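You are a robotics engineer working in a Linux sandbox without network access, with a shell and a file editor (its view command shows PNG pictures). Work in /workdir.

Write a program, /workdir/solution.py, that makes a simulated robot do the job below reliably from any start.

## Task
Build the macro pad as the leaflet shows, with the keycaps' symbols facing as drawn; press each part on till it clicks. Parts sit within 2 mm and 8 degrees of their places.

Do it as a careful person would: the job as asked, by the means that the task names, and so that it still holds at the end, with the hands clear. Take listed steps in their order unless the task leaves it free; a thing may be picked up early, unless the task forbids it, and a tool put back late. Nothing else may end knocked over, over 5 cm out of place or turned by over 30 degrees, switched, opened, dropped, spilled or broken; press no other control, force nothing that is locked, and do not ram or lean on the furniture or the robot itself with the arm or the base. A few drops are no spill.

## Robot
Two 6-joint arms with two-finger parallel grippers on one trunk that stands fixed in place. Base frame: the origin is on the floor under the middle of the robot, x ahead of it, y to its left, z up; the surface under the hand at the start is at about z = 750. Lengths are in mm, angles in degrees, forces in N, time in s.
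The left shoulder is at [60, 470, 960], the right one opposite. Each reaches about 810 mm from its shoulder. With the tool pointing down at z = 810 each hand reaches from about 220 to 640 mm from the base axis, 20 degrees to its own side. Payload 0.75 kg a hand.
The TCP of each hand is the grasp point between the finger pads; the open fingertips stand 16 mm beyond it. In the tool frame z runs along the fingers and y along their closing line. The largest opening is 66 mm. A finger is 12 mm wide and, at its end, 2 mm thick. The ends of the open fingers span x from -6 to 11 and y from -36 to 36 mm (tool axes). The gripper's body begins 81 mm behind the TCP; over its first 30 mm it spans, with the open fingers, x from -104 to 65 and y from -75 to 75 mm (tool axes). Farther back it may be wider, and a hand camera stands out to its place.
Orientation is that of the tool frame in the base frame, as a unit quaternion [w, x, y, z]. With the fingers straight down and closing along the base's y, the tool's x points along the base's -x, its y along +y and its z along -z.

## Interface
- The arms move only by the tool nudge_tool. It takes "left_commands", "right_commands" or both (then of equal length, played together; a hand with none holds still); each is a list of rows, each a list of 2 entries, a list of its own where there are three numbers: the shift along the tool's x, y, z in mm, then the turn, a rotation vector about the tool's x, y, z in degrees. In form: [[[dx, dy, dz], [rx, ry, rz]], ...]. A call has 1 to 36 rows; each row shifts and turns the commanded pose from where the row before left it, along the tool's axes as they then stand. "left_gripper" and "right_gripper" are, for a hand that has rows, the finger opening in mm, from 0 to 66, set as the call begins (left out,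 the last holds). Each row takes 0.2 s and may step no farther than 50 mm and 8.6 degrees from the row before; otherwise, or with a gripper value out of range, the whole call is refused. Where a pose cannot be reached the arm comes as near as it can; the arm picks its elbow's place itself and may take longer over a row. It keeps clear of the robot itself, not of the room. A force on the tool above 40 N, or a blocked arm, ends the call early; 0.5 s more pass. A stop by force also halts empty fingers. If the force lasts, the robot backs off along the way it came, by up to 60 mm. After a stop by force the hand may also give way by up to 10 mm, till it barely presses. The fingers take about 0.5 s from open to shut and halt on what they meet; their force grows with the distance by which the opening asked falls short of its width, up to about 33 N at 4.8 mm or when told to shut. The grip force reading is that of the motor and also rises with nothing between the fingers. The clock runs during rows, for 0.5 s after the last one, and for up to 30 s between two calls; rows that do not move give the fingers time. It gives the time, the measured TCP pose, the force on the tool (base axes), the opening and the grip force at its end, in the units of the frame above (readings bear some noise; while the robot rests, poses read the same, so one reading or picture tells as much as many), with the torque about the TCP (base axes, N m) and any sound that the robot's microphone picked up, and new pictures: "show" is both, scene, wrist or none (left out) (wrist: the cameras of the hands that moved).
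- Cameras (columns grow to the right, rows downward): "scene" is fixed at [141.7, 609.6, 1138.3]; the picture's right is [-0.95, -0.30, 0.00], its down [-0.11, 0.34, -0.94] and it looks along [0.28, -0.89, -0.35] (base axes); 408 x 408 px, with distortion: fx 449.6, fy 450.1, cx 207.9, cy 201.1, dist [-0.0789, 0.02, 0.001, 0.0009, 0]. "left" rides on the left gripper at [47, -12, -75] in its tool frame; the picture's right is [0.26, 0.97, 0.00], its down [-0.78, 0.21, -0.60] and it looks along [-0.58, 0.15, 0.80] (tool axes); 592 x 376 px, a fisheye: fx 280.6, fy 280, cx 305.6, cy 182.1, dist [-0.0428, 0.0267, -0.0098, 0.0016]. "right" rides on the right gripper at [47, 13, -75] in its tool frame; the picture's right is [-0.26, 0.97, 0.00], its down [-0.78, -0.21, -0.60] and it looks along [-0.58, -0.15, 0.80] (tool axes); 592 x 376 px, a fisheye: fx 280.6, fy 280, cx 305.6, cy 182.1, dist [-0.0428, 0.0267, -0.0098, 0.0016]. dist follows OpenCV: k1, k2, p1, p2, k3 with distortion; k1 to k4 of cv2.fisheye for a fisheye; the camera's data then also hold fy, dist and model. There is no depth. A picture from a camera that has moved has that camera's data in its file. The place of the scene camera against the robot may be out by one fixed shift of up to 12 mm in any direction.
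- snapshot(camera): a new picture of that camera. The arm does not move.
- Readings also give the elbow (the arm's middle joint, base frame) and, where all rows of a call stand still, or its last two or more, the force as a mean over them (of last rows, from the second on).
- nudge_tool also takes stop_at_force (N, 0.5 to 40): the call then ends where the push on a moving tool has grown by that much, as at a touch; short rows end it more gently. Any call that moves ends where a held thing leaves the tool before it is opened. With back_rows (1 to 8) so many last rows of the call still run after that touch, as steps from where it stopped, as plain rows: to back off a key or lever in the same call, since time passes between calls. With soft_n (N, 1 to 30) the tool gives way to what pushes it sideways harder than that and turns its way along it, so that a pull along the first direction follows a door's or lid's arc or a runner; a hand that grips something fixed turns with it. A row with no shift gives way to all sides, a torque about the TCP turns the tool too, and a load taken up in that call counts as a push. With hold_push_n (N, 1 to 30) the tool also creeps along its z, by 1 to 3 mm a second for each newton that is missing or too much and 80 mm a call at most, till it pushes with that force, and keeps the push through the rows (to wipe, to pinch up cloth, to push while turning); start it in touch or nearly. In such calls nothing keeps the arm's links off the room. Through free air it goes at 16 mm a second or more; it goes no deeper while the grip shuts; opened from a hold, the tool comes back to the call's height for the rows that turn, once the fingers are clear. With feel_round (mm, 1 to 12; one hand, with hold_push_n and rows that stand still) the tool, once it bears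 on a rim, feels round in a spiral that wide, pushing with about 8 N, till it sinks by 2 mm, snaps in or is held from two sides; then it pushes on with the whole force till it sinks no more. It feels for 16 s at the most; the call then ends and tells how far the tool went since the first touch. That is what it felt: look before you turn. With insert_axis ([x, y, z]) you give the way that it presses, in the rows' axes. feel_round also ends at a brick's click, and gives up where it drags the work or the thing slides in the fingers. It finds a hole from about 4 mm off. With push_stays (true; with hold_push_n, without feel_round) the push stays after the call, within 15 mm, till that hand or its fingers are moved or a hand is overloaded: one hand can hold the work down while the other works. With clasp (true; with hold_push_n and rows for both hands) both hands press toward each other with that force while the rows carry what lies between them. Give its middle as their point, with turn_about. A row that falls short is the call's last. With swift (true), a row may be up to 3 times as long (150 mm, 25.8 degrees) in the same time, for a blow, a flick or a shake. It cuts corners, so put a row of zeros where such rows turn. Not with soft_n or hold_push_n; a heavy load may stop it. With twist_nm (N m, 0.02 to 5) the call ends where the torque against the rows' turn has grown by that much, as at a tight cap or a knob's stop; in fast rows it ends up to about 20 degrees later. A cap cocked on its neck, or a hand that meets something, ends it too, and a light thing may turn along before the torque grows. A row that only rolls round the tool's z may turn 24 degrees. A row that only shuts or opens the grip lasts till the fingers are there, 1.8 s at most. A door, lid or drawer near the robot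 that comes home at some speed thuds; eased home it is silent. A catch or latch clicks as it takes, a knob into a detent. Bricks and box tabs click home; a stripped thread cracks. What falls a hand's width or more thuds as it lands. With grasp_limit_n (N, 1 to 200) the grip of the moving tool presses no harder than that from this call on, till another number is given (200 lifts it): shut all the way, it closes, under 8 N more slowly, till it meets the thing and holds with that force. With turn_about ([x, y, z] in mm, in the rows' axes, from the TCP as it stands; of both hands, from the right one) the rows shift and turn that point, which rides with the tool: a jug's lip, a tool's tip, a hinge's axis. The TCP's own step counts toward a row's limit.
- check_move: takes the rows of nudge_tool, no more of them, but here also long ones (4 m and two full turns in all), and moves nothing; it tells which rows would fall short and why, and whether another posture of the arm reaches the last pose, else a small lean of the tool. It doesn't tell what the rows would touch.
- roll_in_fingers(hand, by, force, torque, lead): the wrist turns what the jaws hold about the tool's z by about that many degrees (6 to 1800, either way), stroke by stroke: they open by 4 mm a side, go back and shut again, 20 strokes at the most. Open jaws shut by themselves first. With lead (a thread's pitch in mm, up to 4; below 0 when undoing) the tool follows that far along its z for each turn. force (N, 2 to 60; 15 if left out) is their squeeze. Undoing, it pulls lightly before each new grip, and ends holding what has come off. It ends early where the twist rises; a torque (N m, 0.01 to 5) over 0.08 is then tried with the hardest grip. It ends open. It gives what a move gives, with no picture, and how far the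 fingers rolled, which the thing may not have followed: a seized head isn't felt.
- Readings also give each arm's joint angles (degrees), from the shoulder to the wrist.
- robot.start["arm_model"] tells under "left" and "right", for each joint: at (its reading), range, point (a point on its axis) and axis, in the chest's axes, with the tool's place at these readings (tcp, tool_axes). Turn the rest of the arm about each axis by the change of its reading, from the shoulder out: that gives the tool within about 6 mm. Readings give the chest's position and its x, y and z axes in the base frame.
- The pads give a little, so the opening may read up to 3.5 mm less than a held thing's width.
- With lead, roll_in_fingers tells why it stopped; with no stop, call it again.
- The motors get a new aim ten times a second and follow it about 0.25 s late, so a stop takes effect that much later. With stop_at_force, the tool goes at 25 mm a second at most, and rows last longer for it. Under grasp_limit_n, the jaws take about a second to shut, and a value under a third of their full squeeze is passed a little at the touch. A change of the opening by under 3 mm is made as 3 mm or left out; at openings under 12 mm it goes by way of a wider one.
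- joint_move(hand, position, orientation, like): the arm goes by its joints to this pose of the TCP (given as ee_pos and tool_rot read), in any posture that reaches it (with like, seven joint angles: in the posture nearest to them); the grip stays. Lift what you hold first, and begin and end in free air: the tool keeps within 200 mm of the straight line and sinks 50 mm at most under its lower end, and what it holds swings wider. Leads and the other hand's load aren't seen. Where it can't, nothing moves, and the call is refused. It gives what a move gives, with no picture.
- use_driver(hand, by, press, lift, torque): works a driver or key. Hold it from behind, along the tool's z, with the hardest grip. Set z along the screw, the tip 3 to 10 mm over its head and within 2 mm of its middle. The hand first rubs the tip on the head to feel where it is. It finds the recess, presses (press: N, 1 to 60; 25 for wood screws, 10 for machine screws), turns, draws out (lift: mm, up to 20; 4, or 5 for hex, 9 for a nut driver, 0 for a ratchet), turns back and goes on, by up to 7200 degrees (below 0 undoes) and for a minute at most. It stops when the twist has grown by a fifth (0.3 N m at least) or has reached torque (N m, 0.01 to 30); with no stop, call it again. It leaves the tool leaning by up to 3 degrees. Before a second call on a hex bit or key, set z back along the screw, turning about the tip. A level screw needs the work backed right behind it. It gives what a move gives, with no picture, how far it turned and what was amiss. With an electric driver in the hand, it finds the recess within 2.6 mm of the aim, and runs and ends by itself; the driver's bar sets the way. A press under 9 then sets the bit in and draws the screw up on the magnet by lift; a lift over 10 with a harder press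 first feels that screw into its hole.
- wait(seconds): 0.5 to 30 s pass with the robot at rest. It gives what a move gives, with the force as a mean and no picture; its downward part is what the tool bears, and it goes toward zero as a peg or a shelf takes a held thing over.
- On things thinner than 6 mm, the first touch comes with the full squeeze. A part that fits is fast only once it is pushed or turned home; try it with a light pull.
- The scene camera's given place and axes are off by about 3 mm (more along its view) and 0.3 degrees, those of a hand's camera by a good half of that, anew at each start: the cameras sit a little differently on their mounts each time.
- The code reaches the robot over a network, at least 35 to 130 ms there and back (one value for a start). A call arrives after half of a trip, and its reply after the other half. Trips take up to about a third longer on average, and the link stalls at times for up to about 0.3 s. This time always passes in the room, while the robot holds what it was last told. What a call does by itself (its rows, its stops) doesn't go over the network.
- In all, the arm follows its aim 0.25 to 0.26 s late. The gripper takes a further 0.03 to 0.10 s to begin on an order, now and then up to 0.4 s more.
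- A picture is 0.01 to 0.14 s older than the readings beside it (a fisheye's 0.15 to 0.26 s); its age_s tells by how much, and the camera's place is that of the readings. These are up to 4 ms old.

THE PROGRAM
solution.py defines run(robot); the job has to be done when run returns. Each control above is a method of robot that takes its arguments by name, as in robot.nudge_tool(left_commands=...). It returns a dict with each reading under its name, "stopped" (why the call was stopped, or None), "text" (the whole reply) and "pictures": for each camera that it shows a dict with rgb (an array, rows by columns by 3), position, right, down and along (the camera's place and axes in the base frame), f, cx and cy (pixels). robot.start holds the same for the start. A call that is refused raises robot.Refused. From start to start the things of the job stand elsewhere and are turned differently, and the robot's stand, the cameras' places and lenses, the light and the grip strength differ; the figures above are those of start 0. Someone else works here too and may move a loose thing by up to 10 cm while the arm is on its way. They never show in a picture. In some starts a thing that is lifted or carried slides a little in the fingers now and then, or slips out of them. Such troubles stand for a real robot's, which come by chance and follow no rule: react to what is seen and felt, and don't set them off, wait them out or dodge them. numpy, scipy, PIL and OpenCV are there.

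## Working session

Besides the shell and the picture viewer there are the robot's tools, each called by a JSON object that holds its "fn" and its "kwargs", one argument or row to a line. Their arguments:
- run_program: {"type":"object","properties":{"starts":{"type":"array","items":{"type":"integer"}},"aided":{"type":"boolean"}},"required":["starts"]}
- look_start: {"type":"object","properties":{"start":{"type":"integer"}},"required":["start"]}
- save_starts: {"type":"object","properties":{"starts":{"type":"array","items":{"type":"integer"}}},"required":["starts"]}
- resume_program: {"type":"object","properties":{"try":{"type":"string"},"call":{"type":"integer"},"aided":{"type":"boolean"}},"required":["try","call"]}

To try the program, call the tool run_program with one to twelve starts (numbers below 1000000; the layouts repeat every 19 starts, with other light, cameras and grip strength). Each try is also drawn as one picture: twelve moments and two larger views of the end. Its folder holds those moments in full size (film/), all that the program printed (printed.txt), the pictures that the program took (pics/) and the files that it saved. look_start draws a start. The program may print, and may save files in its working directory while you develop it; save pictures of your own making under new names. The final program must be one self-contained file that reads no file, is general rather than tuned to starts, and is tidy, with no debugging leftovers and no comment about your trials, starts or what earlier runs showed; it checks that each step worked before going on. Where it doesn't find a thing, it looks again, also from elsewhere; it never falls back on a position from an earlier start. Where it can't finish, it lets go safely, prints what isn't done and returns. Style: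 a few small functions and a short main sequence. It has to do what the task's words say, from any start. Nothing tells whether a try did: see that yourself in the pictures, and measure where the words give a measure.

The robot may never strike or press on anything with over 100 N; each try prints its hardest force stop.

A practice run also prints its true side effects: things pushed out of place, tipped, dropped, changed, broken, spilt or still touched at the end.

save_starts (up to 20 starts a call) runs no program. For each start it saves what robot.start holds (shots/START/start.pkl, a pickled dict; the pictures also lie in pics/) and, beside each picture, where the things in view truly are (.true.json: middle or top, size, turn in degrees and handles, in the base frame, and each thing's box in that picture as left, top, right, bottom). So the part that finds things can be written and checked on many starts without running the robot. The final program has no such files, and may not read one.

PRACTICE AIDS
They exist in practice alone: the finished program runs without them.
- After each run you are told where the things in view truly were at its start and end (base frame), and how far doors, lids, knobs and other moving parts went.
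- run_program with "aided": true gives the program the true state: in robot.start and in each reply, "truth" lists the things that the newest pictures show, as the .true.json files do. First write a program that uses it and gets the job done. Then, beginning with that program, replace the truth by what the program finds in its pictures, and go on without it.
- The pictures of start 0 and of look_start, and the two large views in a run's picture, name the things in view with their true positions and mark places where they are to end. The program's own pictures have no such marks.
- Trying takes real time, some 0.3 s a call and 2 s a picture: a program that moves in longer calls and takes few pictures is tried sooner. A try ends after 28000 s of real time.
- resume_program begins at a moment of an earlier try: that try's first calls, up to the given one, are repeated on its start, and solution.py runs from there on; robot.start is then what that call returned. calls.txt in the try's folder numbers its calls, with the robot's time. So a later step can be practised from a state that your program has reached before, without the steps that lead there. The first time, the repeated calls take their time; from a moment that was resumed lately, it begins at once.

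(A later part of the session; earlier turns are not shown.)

```bash
cd /workdir; for s in 109 110 112 114 115 116 117; do echo "#### $s"; grep -B7 -E "^Trouble" runs/045_start$s/dev.txt | cut -c1-210 | grep -v TEXT; done
```

```text
#### 109
  SQUEEZE 15.9 33.2
  PUSH c844 display feel [5.8 3.7 4.6 0.4 2.  0.3] [6.0, 6.0, 7.4] 15.9 dt 18.0 clicked False
  RELAX [0.  0.1 0.  0.  0.  0. ] [-1.3, -1.4, 7.2] None
  look#117 c846 t=1031 [0.84, 0.83] err [-2.1  0.7  0.7  0.7 -1.1  3. ] pad [392.1 -91.8 774.4] 1.4 tip 
     hold 0.89 [ 5.3  3.5  4.5 -0.2  2.1 -0.3] tip [0.4 1.4 8.8] open 15.9 tool [ 0.6  1.1 -0.6] 
  ENGAGED False [0.84, 0.83, 0.89] [ 5.3  3.5  4.5 -0.2  2.1 -0.3] tip [0.4 1.4 8.8]
Trouble: the display did not click
#### 110
  SQUEEZE 12.8 33.0
  PUSH c266 switch feel [ 2.8  0.2  4.1 -0.4 -0.5  0.4] [8.7, -10.4, 6.7] 12.6 dt 17.8 clicked False
  RELAX [ 0.1  0.  -0.1 -0.   0.1  0.2] [-2.5, 2.1, 7.2] None
  look#47 c268 t=371 [0.85, 0.88] err [-0.2  1.8  3.2 -1.7 -0.5  1.8] pad [463.7 -12.8 774.6] 0.3 tip 
     hold 0.86 [ 3.   0.9  4.6 -0.3 -1.2 -0.6] tip [ 0.2 -1.1 12.1] open 12.6 tool [-1.9 -1.5 -0.4] 
  ENGAGED False [0.85, 0.88, 0.86] [ 3.   0.9  4.6 -0.3 -1.2 -0.6] tip [ 0.2 -1.1 12.1]
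Trouble: the switch did not click
--
===== 18 large knob [377.7 192.4 764.7] tilt 0 yaw -1 c1046 FIT left tilt 32 stretch 326 roll 74 at [375. 198. 775.] open 40 cost 43 crowd 0
  look#158 c1048 t=1334 [0.83, 1.0] err [-3.5  3.9 -1.3 -0.8 -1.1  1.9] large knob [377.5 192.4 756.8] 2.6 tip [-1.5 -0.5 70.8]
  look#159 c1050 t=1337 [0.72, 0.97] err [-3.6  6.3 -1.5 -1.4 -1.5  1.9] large knob [377.3 192.4 756.8] 3.7 tip [ 4.5 -1.7 25.3]
     settle 15 [ 0.09 -0.42  0.71] lag [ 0.1  0.6 -2.6]
  look#160 c1066 t=1350 [0.85, 0.9] err [-3.4  6.2 -1.6 -1.5 -1.8  2. ] large knob [377.4 192.4 756.8] 4.8 tip [ 0.7 -0.7  3.4]
  GRIP left 28.8 12.8 moved [-0.1 -0.1 -0.2] tip [ 0.57 -0.77  3.13] 
  look#161 c1070 t=1358 [0.44, 0.37] err [-1.1  0.1  3.4 -1.7 -0.4  1.5] pad [463.9 -13.2 774.6] 1.6 tip 
Trouble: the pad is not where it was
#### 112
  SQUEEZE 16.5 30.3
  PUSH c829 red keycap feel [ 3.  -1.6  1.2  3.4  0.4  0.4] [9.5, 9.4, 6.7] 16.5 dt 18.2 clicked False
  RELAX [ 0.1  0.2 -0.1  0.2  0.1 -0.2] [-0.6, -0.2, 6.9] None
  look#113 c831 t=956 [0.75, 0.85] err [ 3.3  3.3  0.3  1.5 -2.3  0.3] pad [442.7 -41.5 773.1] 1.8 tip 
     hold 0.87 [ 5.2 -1.1  1.2  3.4  0.9 -1. ] tip [0.5 0.1 2.5] open 16.5 tool [ 1.8 -1.2 -1.9] 
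  ENGAGED False [0.75, 0.85, 0.87] [ 5.2 -1.1  1.2  3.4  0.9 -1. ] tip [0.5 0.1 2.5]
Trouble: the red keycap did not click
#### 114
  SQUEEZE 12.8 25.0
  PUSH c90 switch feel [ 5.1  0.5  3.7 -2.2 -1.4 -1.4] [6.8, -10.3, 7.2] 13.1 dt 18.1 clicked False
  RELAX [ 0.1 -0.1 -0.1 -0.1  0.1 -0. ] [-1.3, 1.8, 8.2] None
  look#18 c92 t=138 [0.9, 0.99] err [-0.4  1.   0.  -1.4  2.2  3.9] pad [392.7 -90.8 772.7] -0.1 tip 
     hold 0.92 [ 5.   1.2  4.1 -0.9 -0.1 -1.2] tip [ 0.2 -1.  11.4] open 13.1 tool [ 3.4 -0.3 -0.9] 
  ENGAGED False [0.9, 0.99, 0.92] [ 5.   1.2  4.1 -0.9 -0.1 -1.2] tip [ 0.2 -1.  11.4]
Trouble: the switch did not click
--
  GRIP left 14.7 13.2 moved [ 0.3  0.1 -0.5] tip [ 0.57 -0.38 10.69] 
  look#42 c289 t=345 [0.78, 0.8] err [ 0.3  2.   1.  -0.8  1.7  4.3] switch [431.9  89.3 755.9] 1.7 tip [-4.3  2.9  8.2]
     settle 22 [-0.02  0.85 -0.82] lag [ 3.8 -0.9  6.8]
  look#43 c312 t=363 [0.76, 0.86] err [-0.3  1.8  1.5 -0.1  1.5  4.3] switch [431.9  89.4 755.9] 3.8 tip [-0.5 -1.9 13.7]
     settle 2 [-0.04  0.38 -0.77] lag [ 3.4 -1.   6.3]
  look#44 c315 t=366 [0.77, 0.95] err [-0.1  1.8  1.4 -0.2  1.5  4.3] switch [431.9  89.4 755.9] 3.8 tip [ 0.2 -1.3 13.3]
  GRIP left 13.1 14.2 moved [ 0.6  1.2 -0.2] tip [ 0.76 -0.19 13.08] 
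Trouble: a move was stopped (stopped in row 7 (left hand): the held thing left the tool; the commanded pose is now the measured one)
#### 115
  SQUEEZE 12.9 28.0
  PUSH c363 switch feel [-1.2 -1.8  3.8 -2.  -0.7  5.8] [6.7, 1.0, 9.6] 12.9 dt 17.6 clicked False
  RELAX [ 0.1 -0.1  0.2 -0.1 -0.1 -0.1] [-2.1, 2.0, 9.4] None
  look#49 c365 t=465 [0.63, 0.83] err [-1.9  0.9 -1.6  0.4  0.4 -3.2] pad [472.5 -26.9 773.6] 0.3 tip 
     hold 0.88 [ 0.2 -2.4  4.2 -4.8  2.2  4.8] tip [ 0.  -2.9 10.4] open 12.9 tool [4.3 1.5 4. ] 
  ENGAGED False [0.63, 0.83, 0.88] [ 0.2 -2.4  4.2 -4.8  2.2  4.8] tip [ 0.  -2.9 10.4]
Trouble: the switch did not click
#### 116
  SQUEEZE 12.9 24.5
  PUSH c202 switch feel [ 4.7  0.   4.3 -1.2 -0.5  0.7] [9.4, -8.7, 9.0] 13.0 dt 18.0 clicked False
  RELAX [ 0.   0.   0.  -0.   0.   0.2] [-1.4, 0.5, 7.9] None
  look#37 c204 t=312 [0.93, 0.97] err [-1.9  1.4 -1.9  0.1 -0.  -0.6] pad [447.9 -44.7 774. ] -0.2 tip 
     hold 1.0 [ 4.2  0.5  4.5 -0.9 -0.4  0.2] tip [ 0.2 -1.7 10.4] open 13.0 tool [-2.2 -2.   0.7] 
  ENGAGED False [0.93, 0.97, 1.0] [ 4.2  0.5  4.5 -0.9 -0.4  0.2] tip [ 0.2 -1.7 10.4]
Trouble: the switch did not click
--
  SQUEEZE 19.1 25.3
  PUSH c964 small knob feel [-2.3 -0.  -0.1  1.  -0.6 -1.4] [-9.0, -11.0, 14.6] 18.9 dt 18.1 clicked True
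  RELAX [-0.1  0.1  0.   0.   0.1  0.1] [-2.5, -2.4, 8.5] None
===== 18 large knob [364.5 159.9 764.1] tilt 0 yaw -0 c969 FIT left tilt 32 stretch 333 roll 79 at [362. 166. 775.] open 40 cost 79 crowd 0
  look#140 c971 t=1272 [0.44, 0.36] err [-1.   0.3 -1.6  0.7  0.1 -1. ] large knob [364.5 159.9 756.2] 2.1 tip [-0.2  3.  80.3]
Trouble: the large knob is not where it was
#### 117
  look#16 c102 t=157 [0.9, 0.98] err [ 0.7 -6.   2.3 -0.6 -0.   3.5] switch [393.4  85.2 761.8] -0.1 tip [-2.1 -4.9 71.7]
  look#17 c104 t=160 [0.83, 0.94] err [-0.4 -5.3  2.3 -0.6 -0.5  3.5] switch [393.4  85.2 761.8] 0.4 tip [ 0.4  1.9 27.5]
     settle 22 [-1.22 -1.15 -1.83] lag [-0.4  0.5  3.9]
  look#18 c127 t=178 [0.83, 0.9] err [-0.5 -5.2  1.8 -0.7 -0.3  3.5] switch [393.5  85.2 761.8] 0.2 tip [ 0.9  2.3 11.7]
     settle 13 [0.26 0.33 0.27] lag [ 0.1  3.4 10.2]
  look#19 c141 t=189 [0.86, 0.93] err [-0.6 -5.   0.8 -0.9 -0.3  3.4] switch [393.6  85.1 761.8] -0.0 tip [ 0.1  1.1 10.2]
  GRIP right 13.2 12.8 moved [-0.4  0.9  0.4] tip [-0.32  2.07 10.62] 
Trouble: a move was stopped (stopped in row 7 (right hand): the held thing left the tool; the commanded pose is now the measured one)
--
  SQUEEZE 12.9 33.2
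  PUSH c396 switch feel [-1.1  1.9  5.5  0.8 -3.1 -1.4] [-6.7, -9.5, 12.8] 12.9 dt 17.4 clicked False
  RELAX [ 0.  -0.1  0.1  0.   0.  -0.1] [-1.7, -0.9, 8.4] None
  look#64 c398 t=554 [0.94, 0.96] err [-0.7 -3.   2.9 -0.  -0.1  3.2] pad [ 413.2 -130.2  778.5] -0.6 tip 
     hold 0.95 [-1.7  0.7  5.6 -0.2  0.1 -0.7] tip [-0.4  1.7  9.1] open 12.9 tool [ 1.1 -0.5 -0.6] 
  ENGAGED False [0.94, 0.96, 0.95] [-1.7  0.7  5.6 -0.2  0.1 -0.7] tip [-0.4  1.7  9.1]
Trouble: the switch did not click
```

View /workdir/runs/045_start110/film.png

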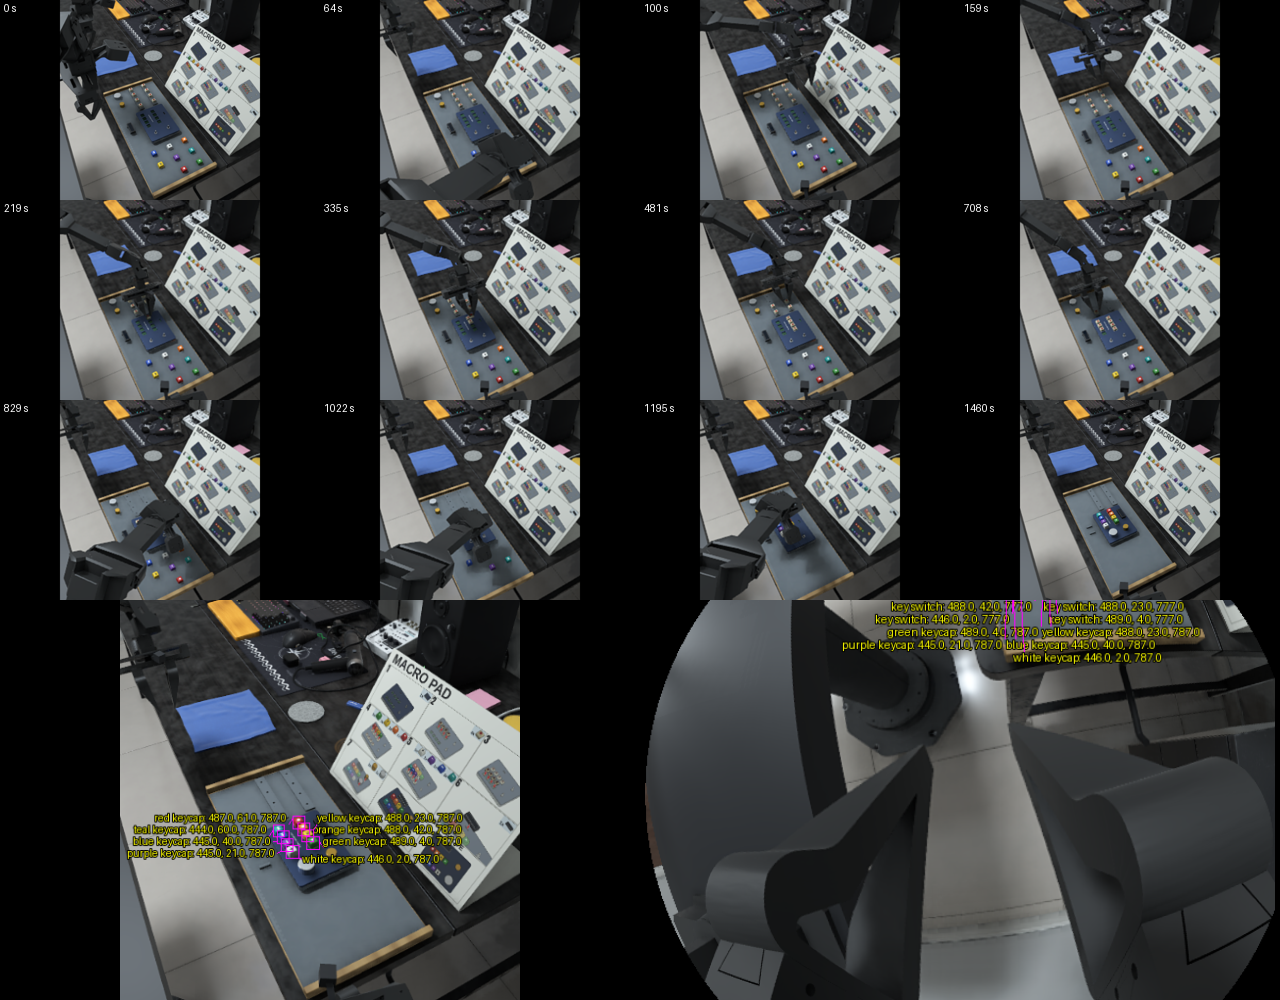

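{"fn": "run_program", "kwargs": {
  "starts": [119,120,121,122,123,124,125,126,127,128,129,130]
}}

```text
start 119: the program ran to its end; ended at 1315 s after 1143 calls; force stops 0; side effects: none; picture: runs/046_start119/film.png
truly, at the start (base frame, mm): key switch middle [485.0, 125.0, 768.0], turned -90.0 degrees; key switch middle [485.0, 90.0, 768.0], turned -90.0 degrees; key switch middle [485.0, 55.0, 768.0], turned -90.0 degrees; key switch middle [485.0, 20.0, 768.0], turned -90.0 degrees; key switch middle [425.0, 125.0, 768.0], turned -90.0 degrees; key switch middle [425.0, 90.0, 768.0], turned -90.0 degrees; key switch middle [425.0, 55.0, 768.0], turned -90.0 degrees; key switch middle [425.0, 20.0, 768.0], turned -90.0 degrees; red keycap middle [437.0, -301.0, 764.0], turned -90.0 degrees; orange keycap middle [497.0, -203.0, 764.0], turned -90.0 degrees; yellow keycap middle [377.0, -252.0, 764.0], turned -90.0 degrees; green keycap middle [497.0, -301.0, 764.0], turned -90.0 degrees; teal keycap middle [497.0, -252.0, 764.0], turned -90.0 degrees; blue keycap middle [377.0, -203.0, 764.0], turned -90.0 degrees; purple keycap middle [437.0, -252.0, 764.0], turned -90.0 degrees; white keycap middle [437.0, -203.0, 764.0], turned -90.0 degrees
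truly, at the end (base frame, mm): key switch middle [428.0, -73.0, 777.0], turned -89.0 degrees; key switch middle [385.0, -36.0, 777.0], turned -89.0 degrees; key switch middle [385.0, -74.0, 777.0], turned -89.0 degrees; key switch middle [428.0, -54.0, 777.0], turned -89.0 degrees; key switch middle [428.0, -92.0, 777.0], turned -89.0 degrees; key switch middle [385.0, -55.0, 777.0], turned -89.0 degrees; key switch middle [385.0, -93.0, 777.0], turned -89.0 degrees; red keycap middle [428.0, -35.0, 787.0], turned -91.0 degrees; orange keycap middle [428.0, -54.0, 787.0], turned -90.0 degrees; yellow keycap middle [428.0, -73.0, 787.0], turned -90.0 degrees; green keycap middle [428.0, -92.0, 787.0], turned -90.0 degrees; teal keycap middle [385.0, -36.0, 787.0], turned -90.0 degrees; blue keycap middle [385.0, -55.0, 787.0], turned -88.0 degrees; purple keycap middle [385.0, -74.0, 787.0], turned -90.0 degrees; white keycap middle [385.0, -93.0, 787.0], turned -90.0 degrees; large knob middle [394.0, -135.0, 786.0], turned -101.0 degrees
The macro pad is built. (step 19)

start 120: the program ran to its end; ended at 1372 s after 1074 calls; force stops 0; side effects: none; picture: runs/046_start120/film.png
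truly, at the start (base frame, mm): key switch middle [435.0, 75.0, 768.0], turned -90.0 degrees; key switch middle [435.0, 40.0, 768.0], turned -90.0 degrees; key switch middle [435.0, 5.0, 768.0], turned -90.0 degrees; key switch middle [435.0, -30.0, 768.0], turned -90.0 degrees; key switch middle [375.0, 75.0, 768.0], turned -90.0 degrees; key switch middle [375.0, 40.0, 768.0], turned -90.0 degrees; key switch middle [375.0, 5.0, 768.0], turned -90.0 degrees; key switch middle [375.0, -30.0, 768.0], turned -90.0 degrees; red keycap middle [387.0, -351.0, 764.0], turned -90.0 degrees; orange keycap middle [447.0, -253.0, 764.0], turned -90.0 degrees; yellow keycap middle [327.0, -302.0, 764.0], turned -90.0 degrees; green keycap middle [447.0, -351.0, 764.0], turned -90.0 degrees; teal keycap middle [447.0, -302.0, 764.0], turned -90.0 degrees; blue keycap middle [327.0, -253.0, 764.0], turned -90.0 degrees; purple keycap middle [387.0, -302.0, 764.0], turned -90.0 degrees; white keycap middle [387.0, -253.0, 764.0], turned -90.0 degrees
truly, at the end (base frame, mm): key switch middle [393.0, -90.0, 777.0], turned -86.0 degrees; key switch middle [350.0, -93.0, 777.0], turned -86.0 degrees; key switch middle [353.0, -131.0, 777.0], turned -86.0 degrees; key switch middle [397.0, -147.0, 777.0], turned -86.0 degrees; key switch middle [352.0, -112.0, 777.0], turned -86.0 degrees; key switch middle [354.0, -150.0, 777.0], turned -86.0 degrees; red keycap middle [393.0, -90.0, 787.0], turned -86.0 degrees; orange keycap middle [394.0, -109.0, 787.0], turned -86.0 degrees; yellow keycap middle [396.0, -128.0, 787.0], turned -87.0 degrees; green keycap middle [397.0, -147.0, 787.0], turned -88.0 degrees; teal keycap middle [350.0, -93.0, 787.0], turned -88.0 degrees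; blue keycap middle [352.0, -112.0, 787.0], turned -86.0 degrees; purple keycap middle [353.0, -131.0, 787.0], turned -86.0 degrees; white keycap middle [354.0, -150.0, 787.0], turned -86.0 degrees; large knob middle [365.0, -191.0, 786.0], turned -105.0 degrees; small knob middle [416.0, -187.0, 786.0], turned -91.0 degrees
Trouble: the switch did not click (step 6)
Trouble: the switch did not click (step 6)
Trouble: the switch did not click (step 6)
Trouble: the blue keycap is not where it was (step 14)
The macro pad is built. (step 19)

start 121: the program ran to its end; ended at 1053 s after 806 calls; force stops 0; side effects: none; picture: runs/046_start121/film.png
truly, at the start (base frame, mm): key switch middle [435.0, 225.0, 768.0], turned -90.0 degrees; key switch middle [435.0, 190.0, 768.0], turned -90.0 degrees; key switch middle [435.0, 155.0, 768.0], turned -90.0 degrees; key switch middle [435.0, 120.0, 768.0], turned -90.0 degrees; key switch middle [375.0, 225.0, 768.0], turned -90.0 degrees; key switch middle [375.0, 190.0, 768.0], turned -90.0 degrees; key switch middle [375.0, 155.0, 768.0], turned -90.0 degrees; key switch middle [375.0, 120.0, 768.0], turned -90.0 degrees; red keycap middle [387.0, -201.0, 764.0], turned -90.0 degrees; orange keycap middle [447.0, -103.0, 764.0], turned -90.0 degrees; yellow keycap middle [327.0, -152.0, 764.0], turned -90.0 degrees; green keycap middle [447.0, -201.0, 764.0], turned -90.0 degrees; teal keycap middle [447.0, -152.0, 764.0], turned -90.0 degrees; blue keycap middle [327.0, -103.0, 764.0], turned -90.0 degrees; purple keycap middle [387.0, -152.0, 764.0], turned -90.0 degrees; white keycap middle [387.0, -103.0, 764.0], turned -90.0 degrees
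truly, at the end (base frame, mm): key switch middle [395.0, 1.0, 777.0], turned -88.0 degrees; key switch middle [352.0, 0.0, 777.0], turned -88.0 degrees; red keycap middle [394.0, 58.0, 787.0], turned -88.0 degrees; orange keycap middle [394.0, 39.0, 787.0], turned -90.0 degrees; yellow keycap middle [395.0, 20.0, 787.0], turned -89.0 degrees; green keycap middle [395.0, 1.0, 787.0], turned -92.0 degrees; teal keycap middle [351.0, 57.0, 787.0], turned -88.0 degrees; blue keycap middle [351.0, 38.0, 787.0], turned -89.0 degrees; purple keycap middle [352.0, 19.0, 787.0], turned -91.0 degrees; white keycap middle [352.0, 0.0, 787.0], turned -89.0 degrees; large knob middle [362.0, -42.0, 786.0], turned -90.0 degrees; small knob middle [412.0, -40.0, 786.0], turned -91.0 degrees; small display middle [431.0, 31.0, 779.0], turned -91.0 degrees; microfibre cloth middle [382.0, 498.0, 753.0], its own corners [[279.0, 605.0, 753.0], [273.0, 401.0, 753.0], [479.0, 394.0, 753.0], [485.0, 599.0, 754.0]], 100% lying open; grey felt coaster middle [580.0, 430.0, 752.0], turned -90.0 degrees; grey project board middle [376.0, 10.0, 761.0], turned -90.0 degrees
The macro pad is built. (step 19)

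start 122: the program ran to its end; ended at 1308 s after 1137 calls; force stops 0; side effects: none; picture: runs/046_start122/film.png
truly, at the start (base frame, mm): key switch middle [435.0, 176.0, 768.0], turned -90.0 degrees; key switch middle [435.0, 141.0, 768.0], turned -90.0 degrees; key switch middle [435.0, 106.0, 768.0], turned -90.0 degrees; key switch middle [435.0, 71.0, 768.0], turned -90.0 degrees; key switch middle [375.0, 176.0, 768.0], turned -90.0 degrees; key switch middle [375.0, 141.0, 768.0], turned -90.0 degrees; key switch middle [375.0, 106.0, 768.0], turned -90.0 degrees; key switch middle [375.0, 71.0, 768.0], turned -90.0 degrees; red keycap middle [387.0, -251.0, 764.0], turned -90.0 degrees; orange keycap middle [447.0, -153.0, 764.0], turned -90.0 degrees; yellow keycap middle [327.0, -202.0, 764.0], turned -90.0 degrees; green keycap middle [447.0, -251.0, 764.0], turned -90.0 degrees; teal keycap middle [447.0, -202.0, 764.0], turned -90.0 degrees; blue keycap middle [327.0, -153.0, 764.0], turned -90.0 degrees; purple keycap middle [387.0, -202.0, 764.0], turned -90.0 degrees; white keycap middle [387.0, -153.0, 764.0], turned -90.0 degrees
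truly, at the end (base frame, mm): key switch middle [398.0, -46.0, 777.0], turned -91.0 degrees; key switch middle [355.0, -46.0, 777.0], turned -92.0 degrees; red keycap middle [399.0, 11.0, 787.0], turned -92.0 degrees; orange keycap middle [399.0, -8.0, 787.0], turned -91.0 degrees; yellow keycap middle [398.0, -27.0, 787.0], turned -91.0 degrees; green keycap middle [398.0, -46.0, 787.0], turned -91.0 degrees; teal keycap middle [356.0, 11.0, 787.0], turned -93.0 degrees; blue keycap middle [356.0, -8.0, 787.0], turned -93.0 degrees; purple keycap middle [355.0, -27.0, 787.0], turned -89.0 degrees; white keycap middle [355.0, -46.0, 787.0], turned -92.0 degrees; large knob middle [363.0, -88.0, 786.0], turned -89.0 degrees; small knob middle [414.0, -88.0, 786.0], turned -92.0 degrees; small display middle [435.0, -18.0, 779.0], turned -91.0 degrees; microfibre cloth middle [382.0, 448.0, 753.0], its own corners [[279.0, 555.0, 753.0], [273.0, 351.0, 753.0], [479.0, 344.0, 753.0], [485.0, 549.0, 754.0]], 100% lying open; grey felt coaster middle [580.0, 380.0, 752.0], turned -90.0 degrees; macro pad case middle [392.0, -41.0, 774.0], turned -91.0 degrees
The macro pad is built. (step 19)

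start 123: the program ran to its end; ended at 1380 s after 1194 calls; force stops 0; side effects: none; picture: runs/046_start123/film.png
truly, at the start (base frame, mm): key switch middle [485.0, 175.0, 768.0], turned -90.0 degrees; key switch middle [485.0, 140.0, 768.0], turned -90.0 degrees; key switch middle [485.0, 105.0, 768.0], turned -90.0 degrees; key switch middle [485.0, 70.0, 768.0], turned -90.0 degrees; key switch middle [425.0, 175.0, 768.0], turned -90.0 degrees; key switch middle [425.0, 140.0, 768.0], turned -90.0 degrees; key switch middle [425.0, 105.0, 768.0], turned -90.0 degrees; key switch middle [425.0, 70.0, 768.0], turned -90.0 degrees; red keycap middle [437.0, -251.0, 764.0], turned -90.0 degrees; orange keycap middle [497.0, -153.0, 764.0], turned -90.0 degrees; yellow keycap middle [377.0, -202.0, 764.0], turned -90.0 degrees; green keycap middle [497.0, -251.0, 764.0], turned -90.0 degrees; teal keycap middle [497.0, -202.0, 764.0], turned -90.0 degrees; blue keycap middle [377.0, -153.0, 764.0], turned -90.0 degrees; purple keycap middle [437.0, -202.0, 764.0], turned -90.0 degrees; white keycap middle [437.0, -153.0, 764.0], turned -90.0 degrees
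truly, at the end (base frame, mm): key switch middle [447.0, 7.0, 777.0], turned -89.0 degrees; key switch middle [404.0, 7.0, 777.0], turned -90.0 degrees; key switch middle [448.0, -50.0, 777.0], turned -90.0 degrees; key switch middle [405.0, -50.0, 777.0], turned -90.0 degrees; red keycap middle [447.0, 7.0, 787.0], turned -90.0 degrees; orange keycap middle [447.0, -12.0, 787.0], turned -90.0 degrees; yellow keycap middle [447.0, -31.0, 787.0], turned -91.0 degrees; green keycap middle [448.0, -50.0, 787.0], turned -89.0 degrees; teal keycap middle [404.0, 7.0, 787.0], turned -91.0 degrees; blue keycap middle [404.0, -12.0, 787.0], turned -90.0 degrees; purple keycap middle [404.0, -31.0, 787.0], turned -91.0 degrees; white keycap middle [405.0, -50.0, 787.0], turned -90.0 degrees; large knob middle [413.0, -92.0, 786.0], turned -90.0 degrees; small knob middle [464.0, -91.0, 786.0], turned -91.0 degrees; small display middle [483.0, -21.0, 779.0], turned -90.0 degrees; microfibre cloth middle [432.0, 448.0, 753.0], its own corners [[329.0, 555.0, 753.0], [323.0, 351.0, 753.0], [529.0, 344.0, 753.0], [535.0, 549.0, 754.0]], 100% lying open
The macro pad is built. (step 19)

start 124: the program ran to its end; ended at 1423 s after 1055 calls; force stops 0; side effects: none; picture: runs/046_start124/film.png
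truly, at the start (base frame, mm): key switch middle [585.0, 175.0, 768.0], turned -90.0 degrees; key switch middle [585.0, 140.0, 768.0], turned -90.0 degrees; key switch middle [585.0, 105.0, 768.0], turned -90.0 degrees; key switch middle [585.0, 70.0, 768.0], turned -90.0 degrees; key switch middle [525.0, 175.0, 768.0], turned -90.0 degrees; key switch middle [525.0, 140.0, 768.0], turned -90.0 degrees; key switch middle [525.0, 105.0, 768.0], turned -90.0 degrees; key switch middle [525.0, 70.0, 768.0], turned -90.0 degrees; red keycap middle [537.0, -251.0, 764.0], turned -90.0 degrees; orange keycap middle [597.0, -153.0, 764.0], turned -90.0 degrees; yellow keycap middle [477.0, -202.0, 764.0], turned -90.0 degrees; green keycap middle [597.0, -251.0, 764.0], turned -90.0 degrees; teal keycap middle [597.0, -202.0, 764.0], turned -90.0 degrees; blue keycap middle [477.0, -153.0, 764.0], turned -90.0 degrees; purple keycap middle [537.0, -202.0, 764.0], turned -90.0 degrees; white keycap middle [537.0, -153.0, 764.0], turned -90.0 degrees
truly, at the end (base frame, mm): key switch middle [533.0, 7.0, 777.0], turned -88.0 degrees; key switch middle [534.0, -31.0, 777.0], turned -88.0 degrees; key switch middle [490.0, 6.0, 777.0], turned -89.0 degrees; key switch middle [491.0, -32.0, 777.0], turned -89.0 degrees; key switch middle [533.0, -12.0, 777.0], turned -88.0 degrees; key switch middle [534.0, -50.0, 777.0], turned -87.0 degrees; key switch middle [490.0, -13.0, 777.0], turned -89.0 degrees; key switch middle [491.0, -51.0, 777.0], turned -89.0 degrees; red keycap middle [533.0, 7.0, 787.0], turned -92.0 degrees; orange keycap middle [533.0, -12.0, 787.0], turned -91.0 degrees; yellow keycap middle [534.0, -31.0, 787.0], turned -92.0 degrees; green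 keycap middle [534.0, -50.0, 787.0], turned -88.0 degrees; teal keycap middle [490.0, 6.0, 787.0], turned -91.0 degrees; blue keycap middle [490.0, -13.0, 787.0], turned -91.0 degrees; purple keycap middle [491.0, -32.0, 787.0], turned -90.0 degrees; white keycap middle [491.0, -51.0, 787.0], turned -90.0 degrees
The macro pad is built. (step 19)

start 125: the program ran to its end; ended at 1743 s after 1390 calls; force stops 0; side effects: none; picture: runs/046_start125/film.png
truly, at the start (base frame, mm): key switch middle [435.0, 125.0, 768.0], turned -90.0 degrees; key switch middle [435.0, 90.0, 768.0], turned -90.0 degrees; key switch middle [435.0, 55.0, 768.0], turned -90.0 degrees; key switch middle [435.0, 20.0, 768.0], turned -90.0 degrees; key switch middle [375.0, 125.0, 768.0], turned -90.0 degrees; key switch middle [375.0, 90.0, 768.0], turned -90.0 degrees; key switch middle [375.0, 55.0, 768.0], turned -90.0 degrees; key switch middle [375.0, 20.0, 768.0], turned -90.0 degrees; red keycap middle [387.0, -301.0, 764.0], turned -90.0 degrees; orange keycap middle [447.0, -203.0, 764.0], turned -90.0 degrees; yellow keycap middle [327.0, -252.0, 764.0], turned -90.0 degrees; green keycap middle [447.0, -301.0, 764.0], turned -90.0 degrees; teal keycap middle [447.0, -252.0, 764.0], turned -90.0 degrees; blue keycap middle [327.0, -203.0, 764.0], turned -90.0 degrees; purple keycap middle [387.0, -252.0, 764.0], turned -90.0 degrees; white keycap middle [387.0, -203.0, 764.0], turned -90.0 degrees
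truly, at the end (base frame, mm): key switch middle [400.0, -73.0, 777.0], turned -90.0 degrees; key switch middle [357.0, -35.0, 777.0], turned -90.0 degrees; key switch middle [357.0, -73.0, 777.0], turned -89.0 degrees; key switch middle [400.0, -54.0, 777.0], turned -90.0 degrees; key switch middle [400.0, -92.0, 777.0], turned -90.0 degrees; key switch middle [357.0, -54.0, 777.0], turned -90.0 degrees; key switch middle [357.0, -93.0, 777.0], turned -90.0 degrees; red keycap middle [400.0, -35.0, 787.0], turned -91.0 degrees; orange keycap middle [400.0, -54.0, 787.0], turned -92.0 degrees; yellow keycap middle [400.0, -73.0, 787.0], turned -90.0 degrees; green keycap middle [400.0, -92.0, 787.0], turned -91.0 degrees; teal keycap middle [357.0, -35.0, 787.0], turned -90.0 degrees; blue keycap middle [357.0, -54.0, 787.0], turned -89.0 degrees; purple keycap middle [357.0, -73.0, 787.0], turned -91.0 degrees; white keycap middle [357.0, -93.0, 787.0], turned -90.0 degrees; large knob middle [366.0, -134.0, 786.0], turned -94.0 degrees
Trouble: the switch did not click (step 2)
Trouble: a move was stopped (stopped in row 3 (right hand): the held thing left the tool; the commanded pose is now the measured one) (step 3)
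Trouble: the switch has slipped out (step 6)
The macro pad is built. (step 19)

start 126: the program ran to its end; ended at 1511 s after 1180 calls; force stops 0; side effects: none; picture: runs/046_start126/film.png
truly, at the start (base frame, mm): key switch middle [485.0, 225.0, 768.0], turned -90.0 degrees; key switch middle [485.0, 190.0, 768.0], turned -90.0 degrees; key switch middle [485.0, 155.0, 768.0], turned -90.0 degrees; key switch middle [485.0, 120.0, 768.0], turned -90.0 degrees; key switch middle [425.0, 225.0, 768.0], turned -90.0 degrees; key switch middle [425.0, 190.0, 768.0], turned -90.0 degrees; key switch middle [425.0, 155.0, 768.0], turned -90.0 degrees; key switch middle [425.0, 120.0, 768.0], turned -90.0 degrees; red keycap middle [437.0, -201.0, 764.0], turned -90.0 degrees; orange keycap middle [497.0, -103.0, 764.0], turned -90.0 degrees; yellow keycap middle [377.0, -152.0, 764.0], turned -90.0 degrees; green keycap middle [497.0, -201.0, 764.0], turned -90.0 degrees; teal keycap middle [497.0, -152.0, 764.0], turned -90.0 degrees; blue keycap middle [377.0, -103.0, 764.0], turned -90.0 degrees; purple keycap middle [437.0, -152.0, 764.0], turned -90.0 degrees; white keycap middle [437.0, -103.0, 764.0], turned -90.0 degrees
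truly, at the end (base frame, mm): key switch middle [447.0, 1.0, 777.0], turned -86.0 degrees; key switch middle [404.0, -2.0, 777.0], turned -86.0 degrees; red keycap middle [443.0, 58.0, 787.0], turned -88.0 degrees; orange keycap middle [444.0, 39.0, 787.0], turned -88.0 degrees; yellow keycap middle [446.0, 20.0, 787.0], turned -88.0 degrees; green keycap middle [447.0, 1.0, 787.0], turned -88.0 degrees; teal keycap middle [400.0, 55.0, 787.0], turned -88.0 degrees; blue keycap middle [401.0, 36.0, 787.0], turned -89.0 degrees; purple keycap middle [403.0, 17.0, 787.0], turned -88.0 degrees; white keycap middle [404.0, -2.0, 787.0], turned -87.0 degrees; large knob middle [415.0, -43.0, 786.0], turned -76.0 degrees; small knob middle [466.0, -40.0, 786.0], turned -116.0 degrees; small display middle [481.0, 32.0, 779.0], turned -86.0 degrees; microfibre cloth middle [432.0, 498.0, 753.0], its own corners [[329.0, 605.0, 753.0], [323.0, 401.0, 753.0], [529.0, 394.0, 753.0], [535.0, 599.0, 754.0]], 100% lying open; grey felt coaster middle [630.0, 430.0, 752.0], turned -90.0 degrees; grey project board middle [426.0, 10.0, 761.0], turned -90.0 degrees
Trouble: a move was stopped (stopped in row 3 (left hand): the held thing left the tool; the commanded pose is now the measured one) (step 6)
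Trouble: the pad is not where it was (step 17)
Trouble: the pad is not where it was (step 17)
Trouble: the pad is not where it was (step 17)
Trouble: the pad is not where it was (step 18)
Trouble: the pad is not where it was (step 18)
Trouble: the pad is not where it was (step 18)
The macro pad is built. (step 19)

start 127: the program ran to its end; ended at 1779 s after 1257 calls; force stops 0; side effects: none; picture: runs/046_start127/film.png
truly, at the start (base frame, mm): key switch middle [585.0, 125.0, 768.0], turned -90.0 degrees; key switch middle [585.0, 90.0, 768.0], turned -90.0 degrees; key switch middle [585.0, 55.0, 768.0], turned -90.0 degrees; key switch middle [585.0, 20.0, 768.0], turned -90.0 degrees; key switch middle [525.0, 125.0, 768.0], turned -90.0 degrees; key switch middle [525.0, 90.0, 768.0], turned -90.0 degrees; key switch middle [525.0, 55.0, 768.0], turned -90.0 degrees; key switch middle [525.0, 20.0, 768.0], turned -90.0 degrees; red keycap middle [537.0, -301.0, 764.0], turned -90.0 degrees; orange keycap middle [597.0, -203.0, 764.0], turned -90.0 degrees; yellow keycap middle [477.0, -252.0, 764.0], turned -90.0 degrees; green keycap middle [597.0, -301.0, 764.0], turned -90.0 degrees; teal keycap middle [597.0, -252.0, 764.0], turned -90.0 degrees; blue keycap middle [477.0, -203.0, 764.0], turned -90.0 degrees; purple keycap middle [537.0, -252.0, 764.0], turned -90.0 degrees; white keycap middle [537.0, -203.0, 764.0], turned -90.0 degrees
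truly, at the end (base frame, mm): key switch middle [535.0, -41.0, 777.0], turned -89.0 degrees; key switch middle [535.0, -79.0, 777.0], turned -90.0 degrees; key switch middle [492.0, -41.0, 777.0], turned -89.0 degrees; key switch middle [492.0, -80.0, 777.0], turned -89.0 degrees; key switch middle [535.0, -60.0, 777.0], turned 90.0 degrees; key switch middle [535.0, -98.0, 777.0], turned -90.0 degrees; key switch middle [492.0, -60.0, 777.0], turned -89.0 degrees; key switch middle [492.0, -99.0, 777.0], turned -89.0 degrees; red keycap middle [535.0, -41.0, 787.0], turned -90.0 degrees; orange keycap middle [535.0, -60.0, 787.0], turned -90.0 degrees; yellow keycap middle [535.0, -79.0, 787.0], turned -90.0 degrees; green keycap middle [535.0, -98.0, 787.0], turned -91.0 degrees; teal keycap middle [492.0, -41.0, 787.0], turned -90.0 degrees; blue keycap middle [492.0, -60.0, 787.0], turned -91.0 degrees; purple keycap middle [492.0, -80.0, 787.0], turned -88.0 degrees; white keycap middle [492.0, -99.0, 787.0], turned -91.0 degrees
Trouble: a move was stopped (stopped in row 9 (left hand): the held thing left the tool; the commanded pose is now the measured one) (step 1)
Trouble: the display did not click (step 16)
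Trouble: the display did not click (step 16)
Trouble: a rail of the board was missed (step 19)
Trouble: the board is not where it was (step 19)
The macro pad is built. (step 19)

start 128: the program ran to its end; ended at 1512 s after 1231 calls; force stops 0; side effects: none; picture: runs/046_start128/film.png
truly, at the start (base frame, mm): key switch middle [435.0, 125.0, 768.0], turned -90.0 degrees; key switch middle [435.0, 90.0, 768.0], turned -90.0 degrees; key switch middle [435.0, 55.0, 768.0], turned -90.0 degrees; key switch middle [435.0, 20.0, 768.0], turned -90.0 degrees; key switch middle [375.0, 125.0, 768.0], turned -90.0 degrees; key switch middle [375.0, 90.0, 768.0], turned -90.0 degrees; key switch middle [375.0, 55.0, 768.0], turned -90.0 degrees; key switch middle [375.0, 20.0, 768.0], turned -90.0 degrees; red keycap middle [387.0, -301.0, 764.0], turned -90.0 degrees; orange keycap middle [447.0, -203.0, 764.0], turned -90.0 degrees; yellow keycap middle [327.0, -252.0, 764.0], turned -90.0 degrees; green keycap middle [447.0, -301.0, 764.0], turned -90.0 degrees; teal keycap middle [447.0, -252.0, 764.0], turned -90.0 degrees; blue keycap middle [327.0, -203.0, 764.0], turned -90.0 degrees; purple keycap middle [387.0, -252.0, 764.0], turned -90.0 degrees; white keycap middle [387.0, -203.0, 764.0], turned -90.0 degrees
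truly, at the end (base frame, mm): key switch middle [395.0, -42.0, 777.0], turned -89.0 degrees; key switch middle [396.0, -80.0, 777.0], turned -89.0 degrees; key switch middle [352.0, -42.0, 777.0], turned -89.0 degrees; key switch middle [353.0, -81.0, 777.0], turned -89.0 degrees; key switch middle [395.0, -61.0, 777.0], turned -89.0 degrees; key switch middle [396.0, -99.0, 777.0], turned -89.0 degrees; key switch middle [352.0, -61.0, 777.0], turned -89.0 degrees; key switch middle [353.0, -100.0, 777.0], turned -89.0 degrees; red keycap middle [395.0, -42.0, 787.0], turned -89.0 degrees; orange keycap middle [395.0, -61.0, 787.0], turned -90.0 degrees; yellow keycap middle [396.0, -80.0, 787.0], turned -89.0 degrees; green keycap middle [396.0, -99.0, 787.0], turned -87.0 degrees; teal keycap middle [352.0, -42.0, 787.0], turned -92.0 degrees; blue keycap middle [352.0, -61.0, 787.0], turned -91.0 degrees; purple keycap middle [353.0, -81.0, 787.0], turned -91.0 degrees; white keycap middle [353.0, -100.0, 787.0], turned -89.0 degrees
Trouble: a move was stopped (stopped in row 7 (left hand): the held thing left the tool; the commanded pose is now the measured one) (step 2)
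Trouble: a move was stopped (stopped in row 7 (left hand): the held thing left the tool; the commanded pose is now the measured one) (step 4)
Trouble: the orange keycap is not where it was (step 10)
Trouble: the display did not click (step 16)
Trouble: the large knob did not click (step 18)
The macro pad is built. (step 19)

start 129: the program ran to its end; ended at 1917 s after 1520 calls; force stops 0; side effects: none; picture: runs/046_start129/film.png
truly, at the start (base frame, mm): key switch middle [535.0, 225.0, 768.0], turned -90.0 degrees; key switch middle [535.0, 190.0, 768.0], turned -90.0 degrees; key switch middle [535.0, 155.0, 768.0], turned -90.0 degrees; key switch middle [535.0, 120.0, 768.0], turned -90.0 degrees; key switch middle [475.0, 225.0, 768.0], turned -90.0 degrees; key switch middle [475.0, 190.0, 768.0], turned -90.0 degrees; key switch middle [475.0, 155.0, 768.0], turned -90.0 degrees; key switch middle [475.0, 120.0, 768.0], turned -90.0 degrees; red keycap middle [487.0, -201.0, 764.0], turned -90.0 degrees; orange keycap middle [547.0, -103.0, 764.0], turned -90.0 degrees; yellow keycap middle [427.0, -152.0, 764.0], turned -90.0 degrees; green keycap middle [547.0, -201.0, 764.0], turned -90.0 degrees; teal keycap middle [547.0, -152.0, 764.0], turned -90.0 degrees; blue keycap middle [427.0, -103.0, 764.0], turned -90.0 degrees; purple keycap middle [487.0, -152.0, 764.0], turned -90.0 degrees; white keycap middle [487.0, -103.0, 764.0], turned -90.0 degrees
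truly, at the end (base frame, mm): key switch middle [486.0, 20.0, 777.0], turned -90.0 degrees; key switch middle [443.0, 58.0, 777.0], turned -90.0 degrees; key switch middle [443.0, 20.0, 777.0], turned -90.0 degrees; key switch middle [486.0, 39.0, 777.0], turned -90.0 degrees; key switch middle [486.0, 1.0, 777.0], turned -90.0 degrees; key switch middle [443.0, 39.0, 777.0], turned -90.0 degrees; key switch middle [443.0, 1.0, 777.0], turned -90.0 degrees; red keycap middle [486.0, 58.0, 787.0], turned -90.0 degrees; orange keycap middle [486.0, 39.0, 787.0], turned -91.0 degrees; yellow keycap middle [486.0, 20.0, 787.0], turned -92.0 degrees; green keycap middle [486.0, 1.0, 787.0], turned -91.0 degrees; teal keycap middle [443.0, 58.0, 787.0], turned -91.0 degrees; blue keycap middle [443.0, 39.0, 787.0], turned -91.0 degrees; purple keycap middle [443.0, 20.0, 787.0], turned -90.0 degrees; white keycap middle [443.0, 1.0, 787.0], turned -91.0 degrees; large knob middle [452.0, -41.0, 786.0], turned -87.0 degrees
Trouble: a move was stopped (stopped in row 6 (left hand): the held thing left the tool; the commanded pose is now the measured one) (step 0)
Trouble: the switch has slipped out (step 2)
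The macro pad is built. (step 19)

start 130: the program ran to its end; ended at 1255 s after 1044 calls; force stops 0; side effects: none; picture: runs/046_start130/film.png
truly, at the start (base frame, mm): key switch middle [435.0, 275.0, 768.0], turned -90.0 degrees; key switch middle [435.0, 240.0, 768.0], turned -90.0 degrees; key switch middle [435.0, 205.0, 768.0], turned -90.0 degrees; key switch middle [435.0, 170.0, 768.0], turned -90.0 degrees; key switch middle [375.0, 275.0, 768.0], turned -90.0 degrees; key switch middle [375.0, 240.0, 768.0], turned -90.0 degrees; key switch middle [375.0, 205.0, 768.0], turned -90.0 degrees; key switch middle [375.0, 170.0, 768.0], turned -90.0 degrees; red keycap middle [387.0, -151.0, 764.0], turned -90.0 degrees; orange keycap middle [447.0, -53.0, 764.0], turned -90.0 degrees; yellow keycap middle [327.0, -102.0, 764.0], turned -90.0 degrees; green keycap middle [447.0, -151.0, 764.0], turned -90.0 degrees; teal keycap middle [447.0, -102.0, 764.0], turned -90.0 degrees; blue keycap middle [327.0, -53.0, 764.0], turned -90.0 degrees; purple keycap middle [387.0, -102.0, 764.0], turned -90.0 degrees; white keycap middle [387.0, -53.0, 764.0], turned -90.0 degrees
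truly, at the end (base frame, mm): key switch middle [385.0, 49.0, 777.0], turned -89.0 degrees; key switch middle [342.0, 48.0, 777.0], turned -90.0 degrees; red keycap middle [385.0, 106.0, 787.0], turned -91.0 degrees; orange keycap middle [385.0, 87.0, 787.0], turned -90.0 degrees; yellow keycap middle [385.0, 68.0, 787.0], turned -89.0 degrees; green keycap middle [385.0, 49.0, 787.0], turned -90.0 degrees; teal keycap middle [342.0, 105.0, 787.0], turned -91.0 degrees; blue keycap middle [342.0, 86.0, 787.0], turned -89.0 degrees; purple keycap middle [342.0, 67.0, 787.0], turned -88.0 degrees; white keycap middle [342.0, 48.0, 787.0], turned -91.0 degrees; large knob middle [351.0, 7.0, 786.0], turned -90.0 degrees; small knob middle [402.0, 7.0, 786.0], turned -91.0 degrees; small display middle [421.0, 78.0, 779.0], turned -89.0 degrees; microfibre cloth middle [382.0, 548.0, 753.0], its own corners [[279.0, 655.0, 753.0], [273.0, 451.0, 753.0], [479.0, 444.0, 753.0], [485.0, 649.0, 754.0]], 100% lying open; macro pad case middle [379.0, 54.0, 774.0], turned -89.0 degrees; grey project board middle [364.0, 54.0, 761.0], turned -90.0 degrees
The macro pad is built. (step 19)
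```

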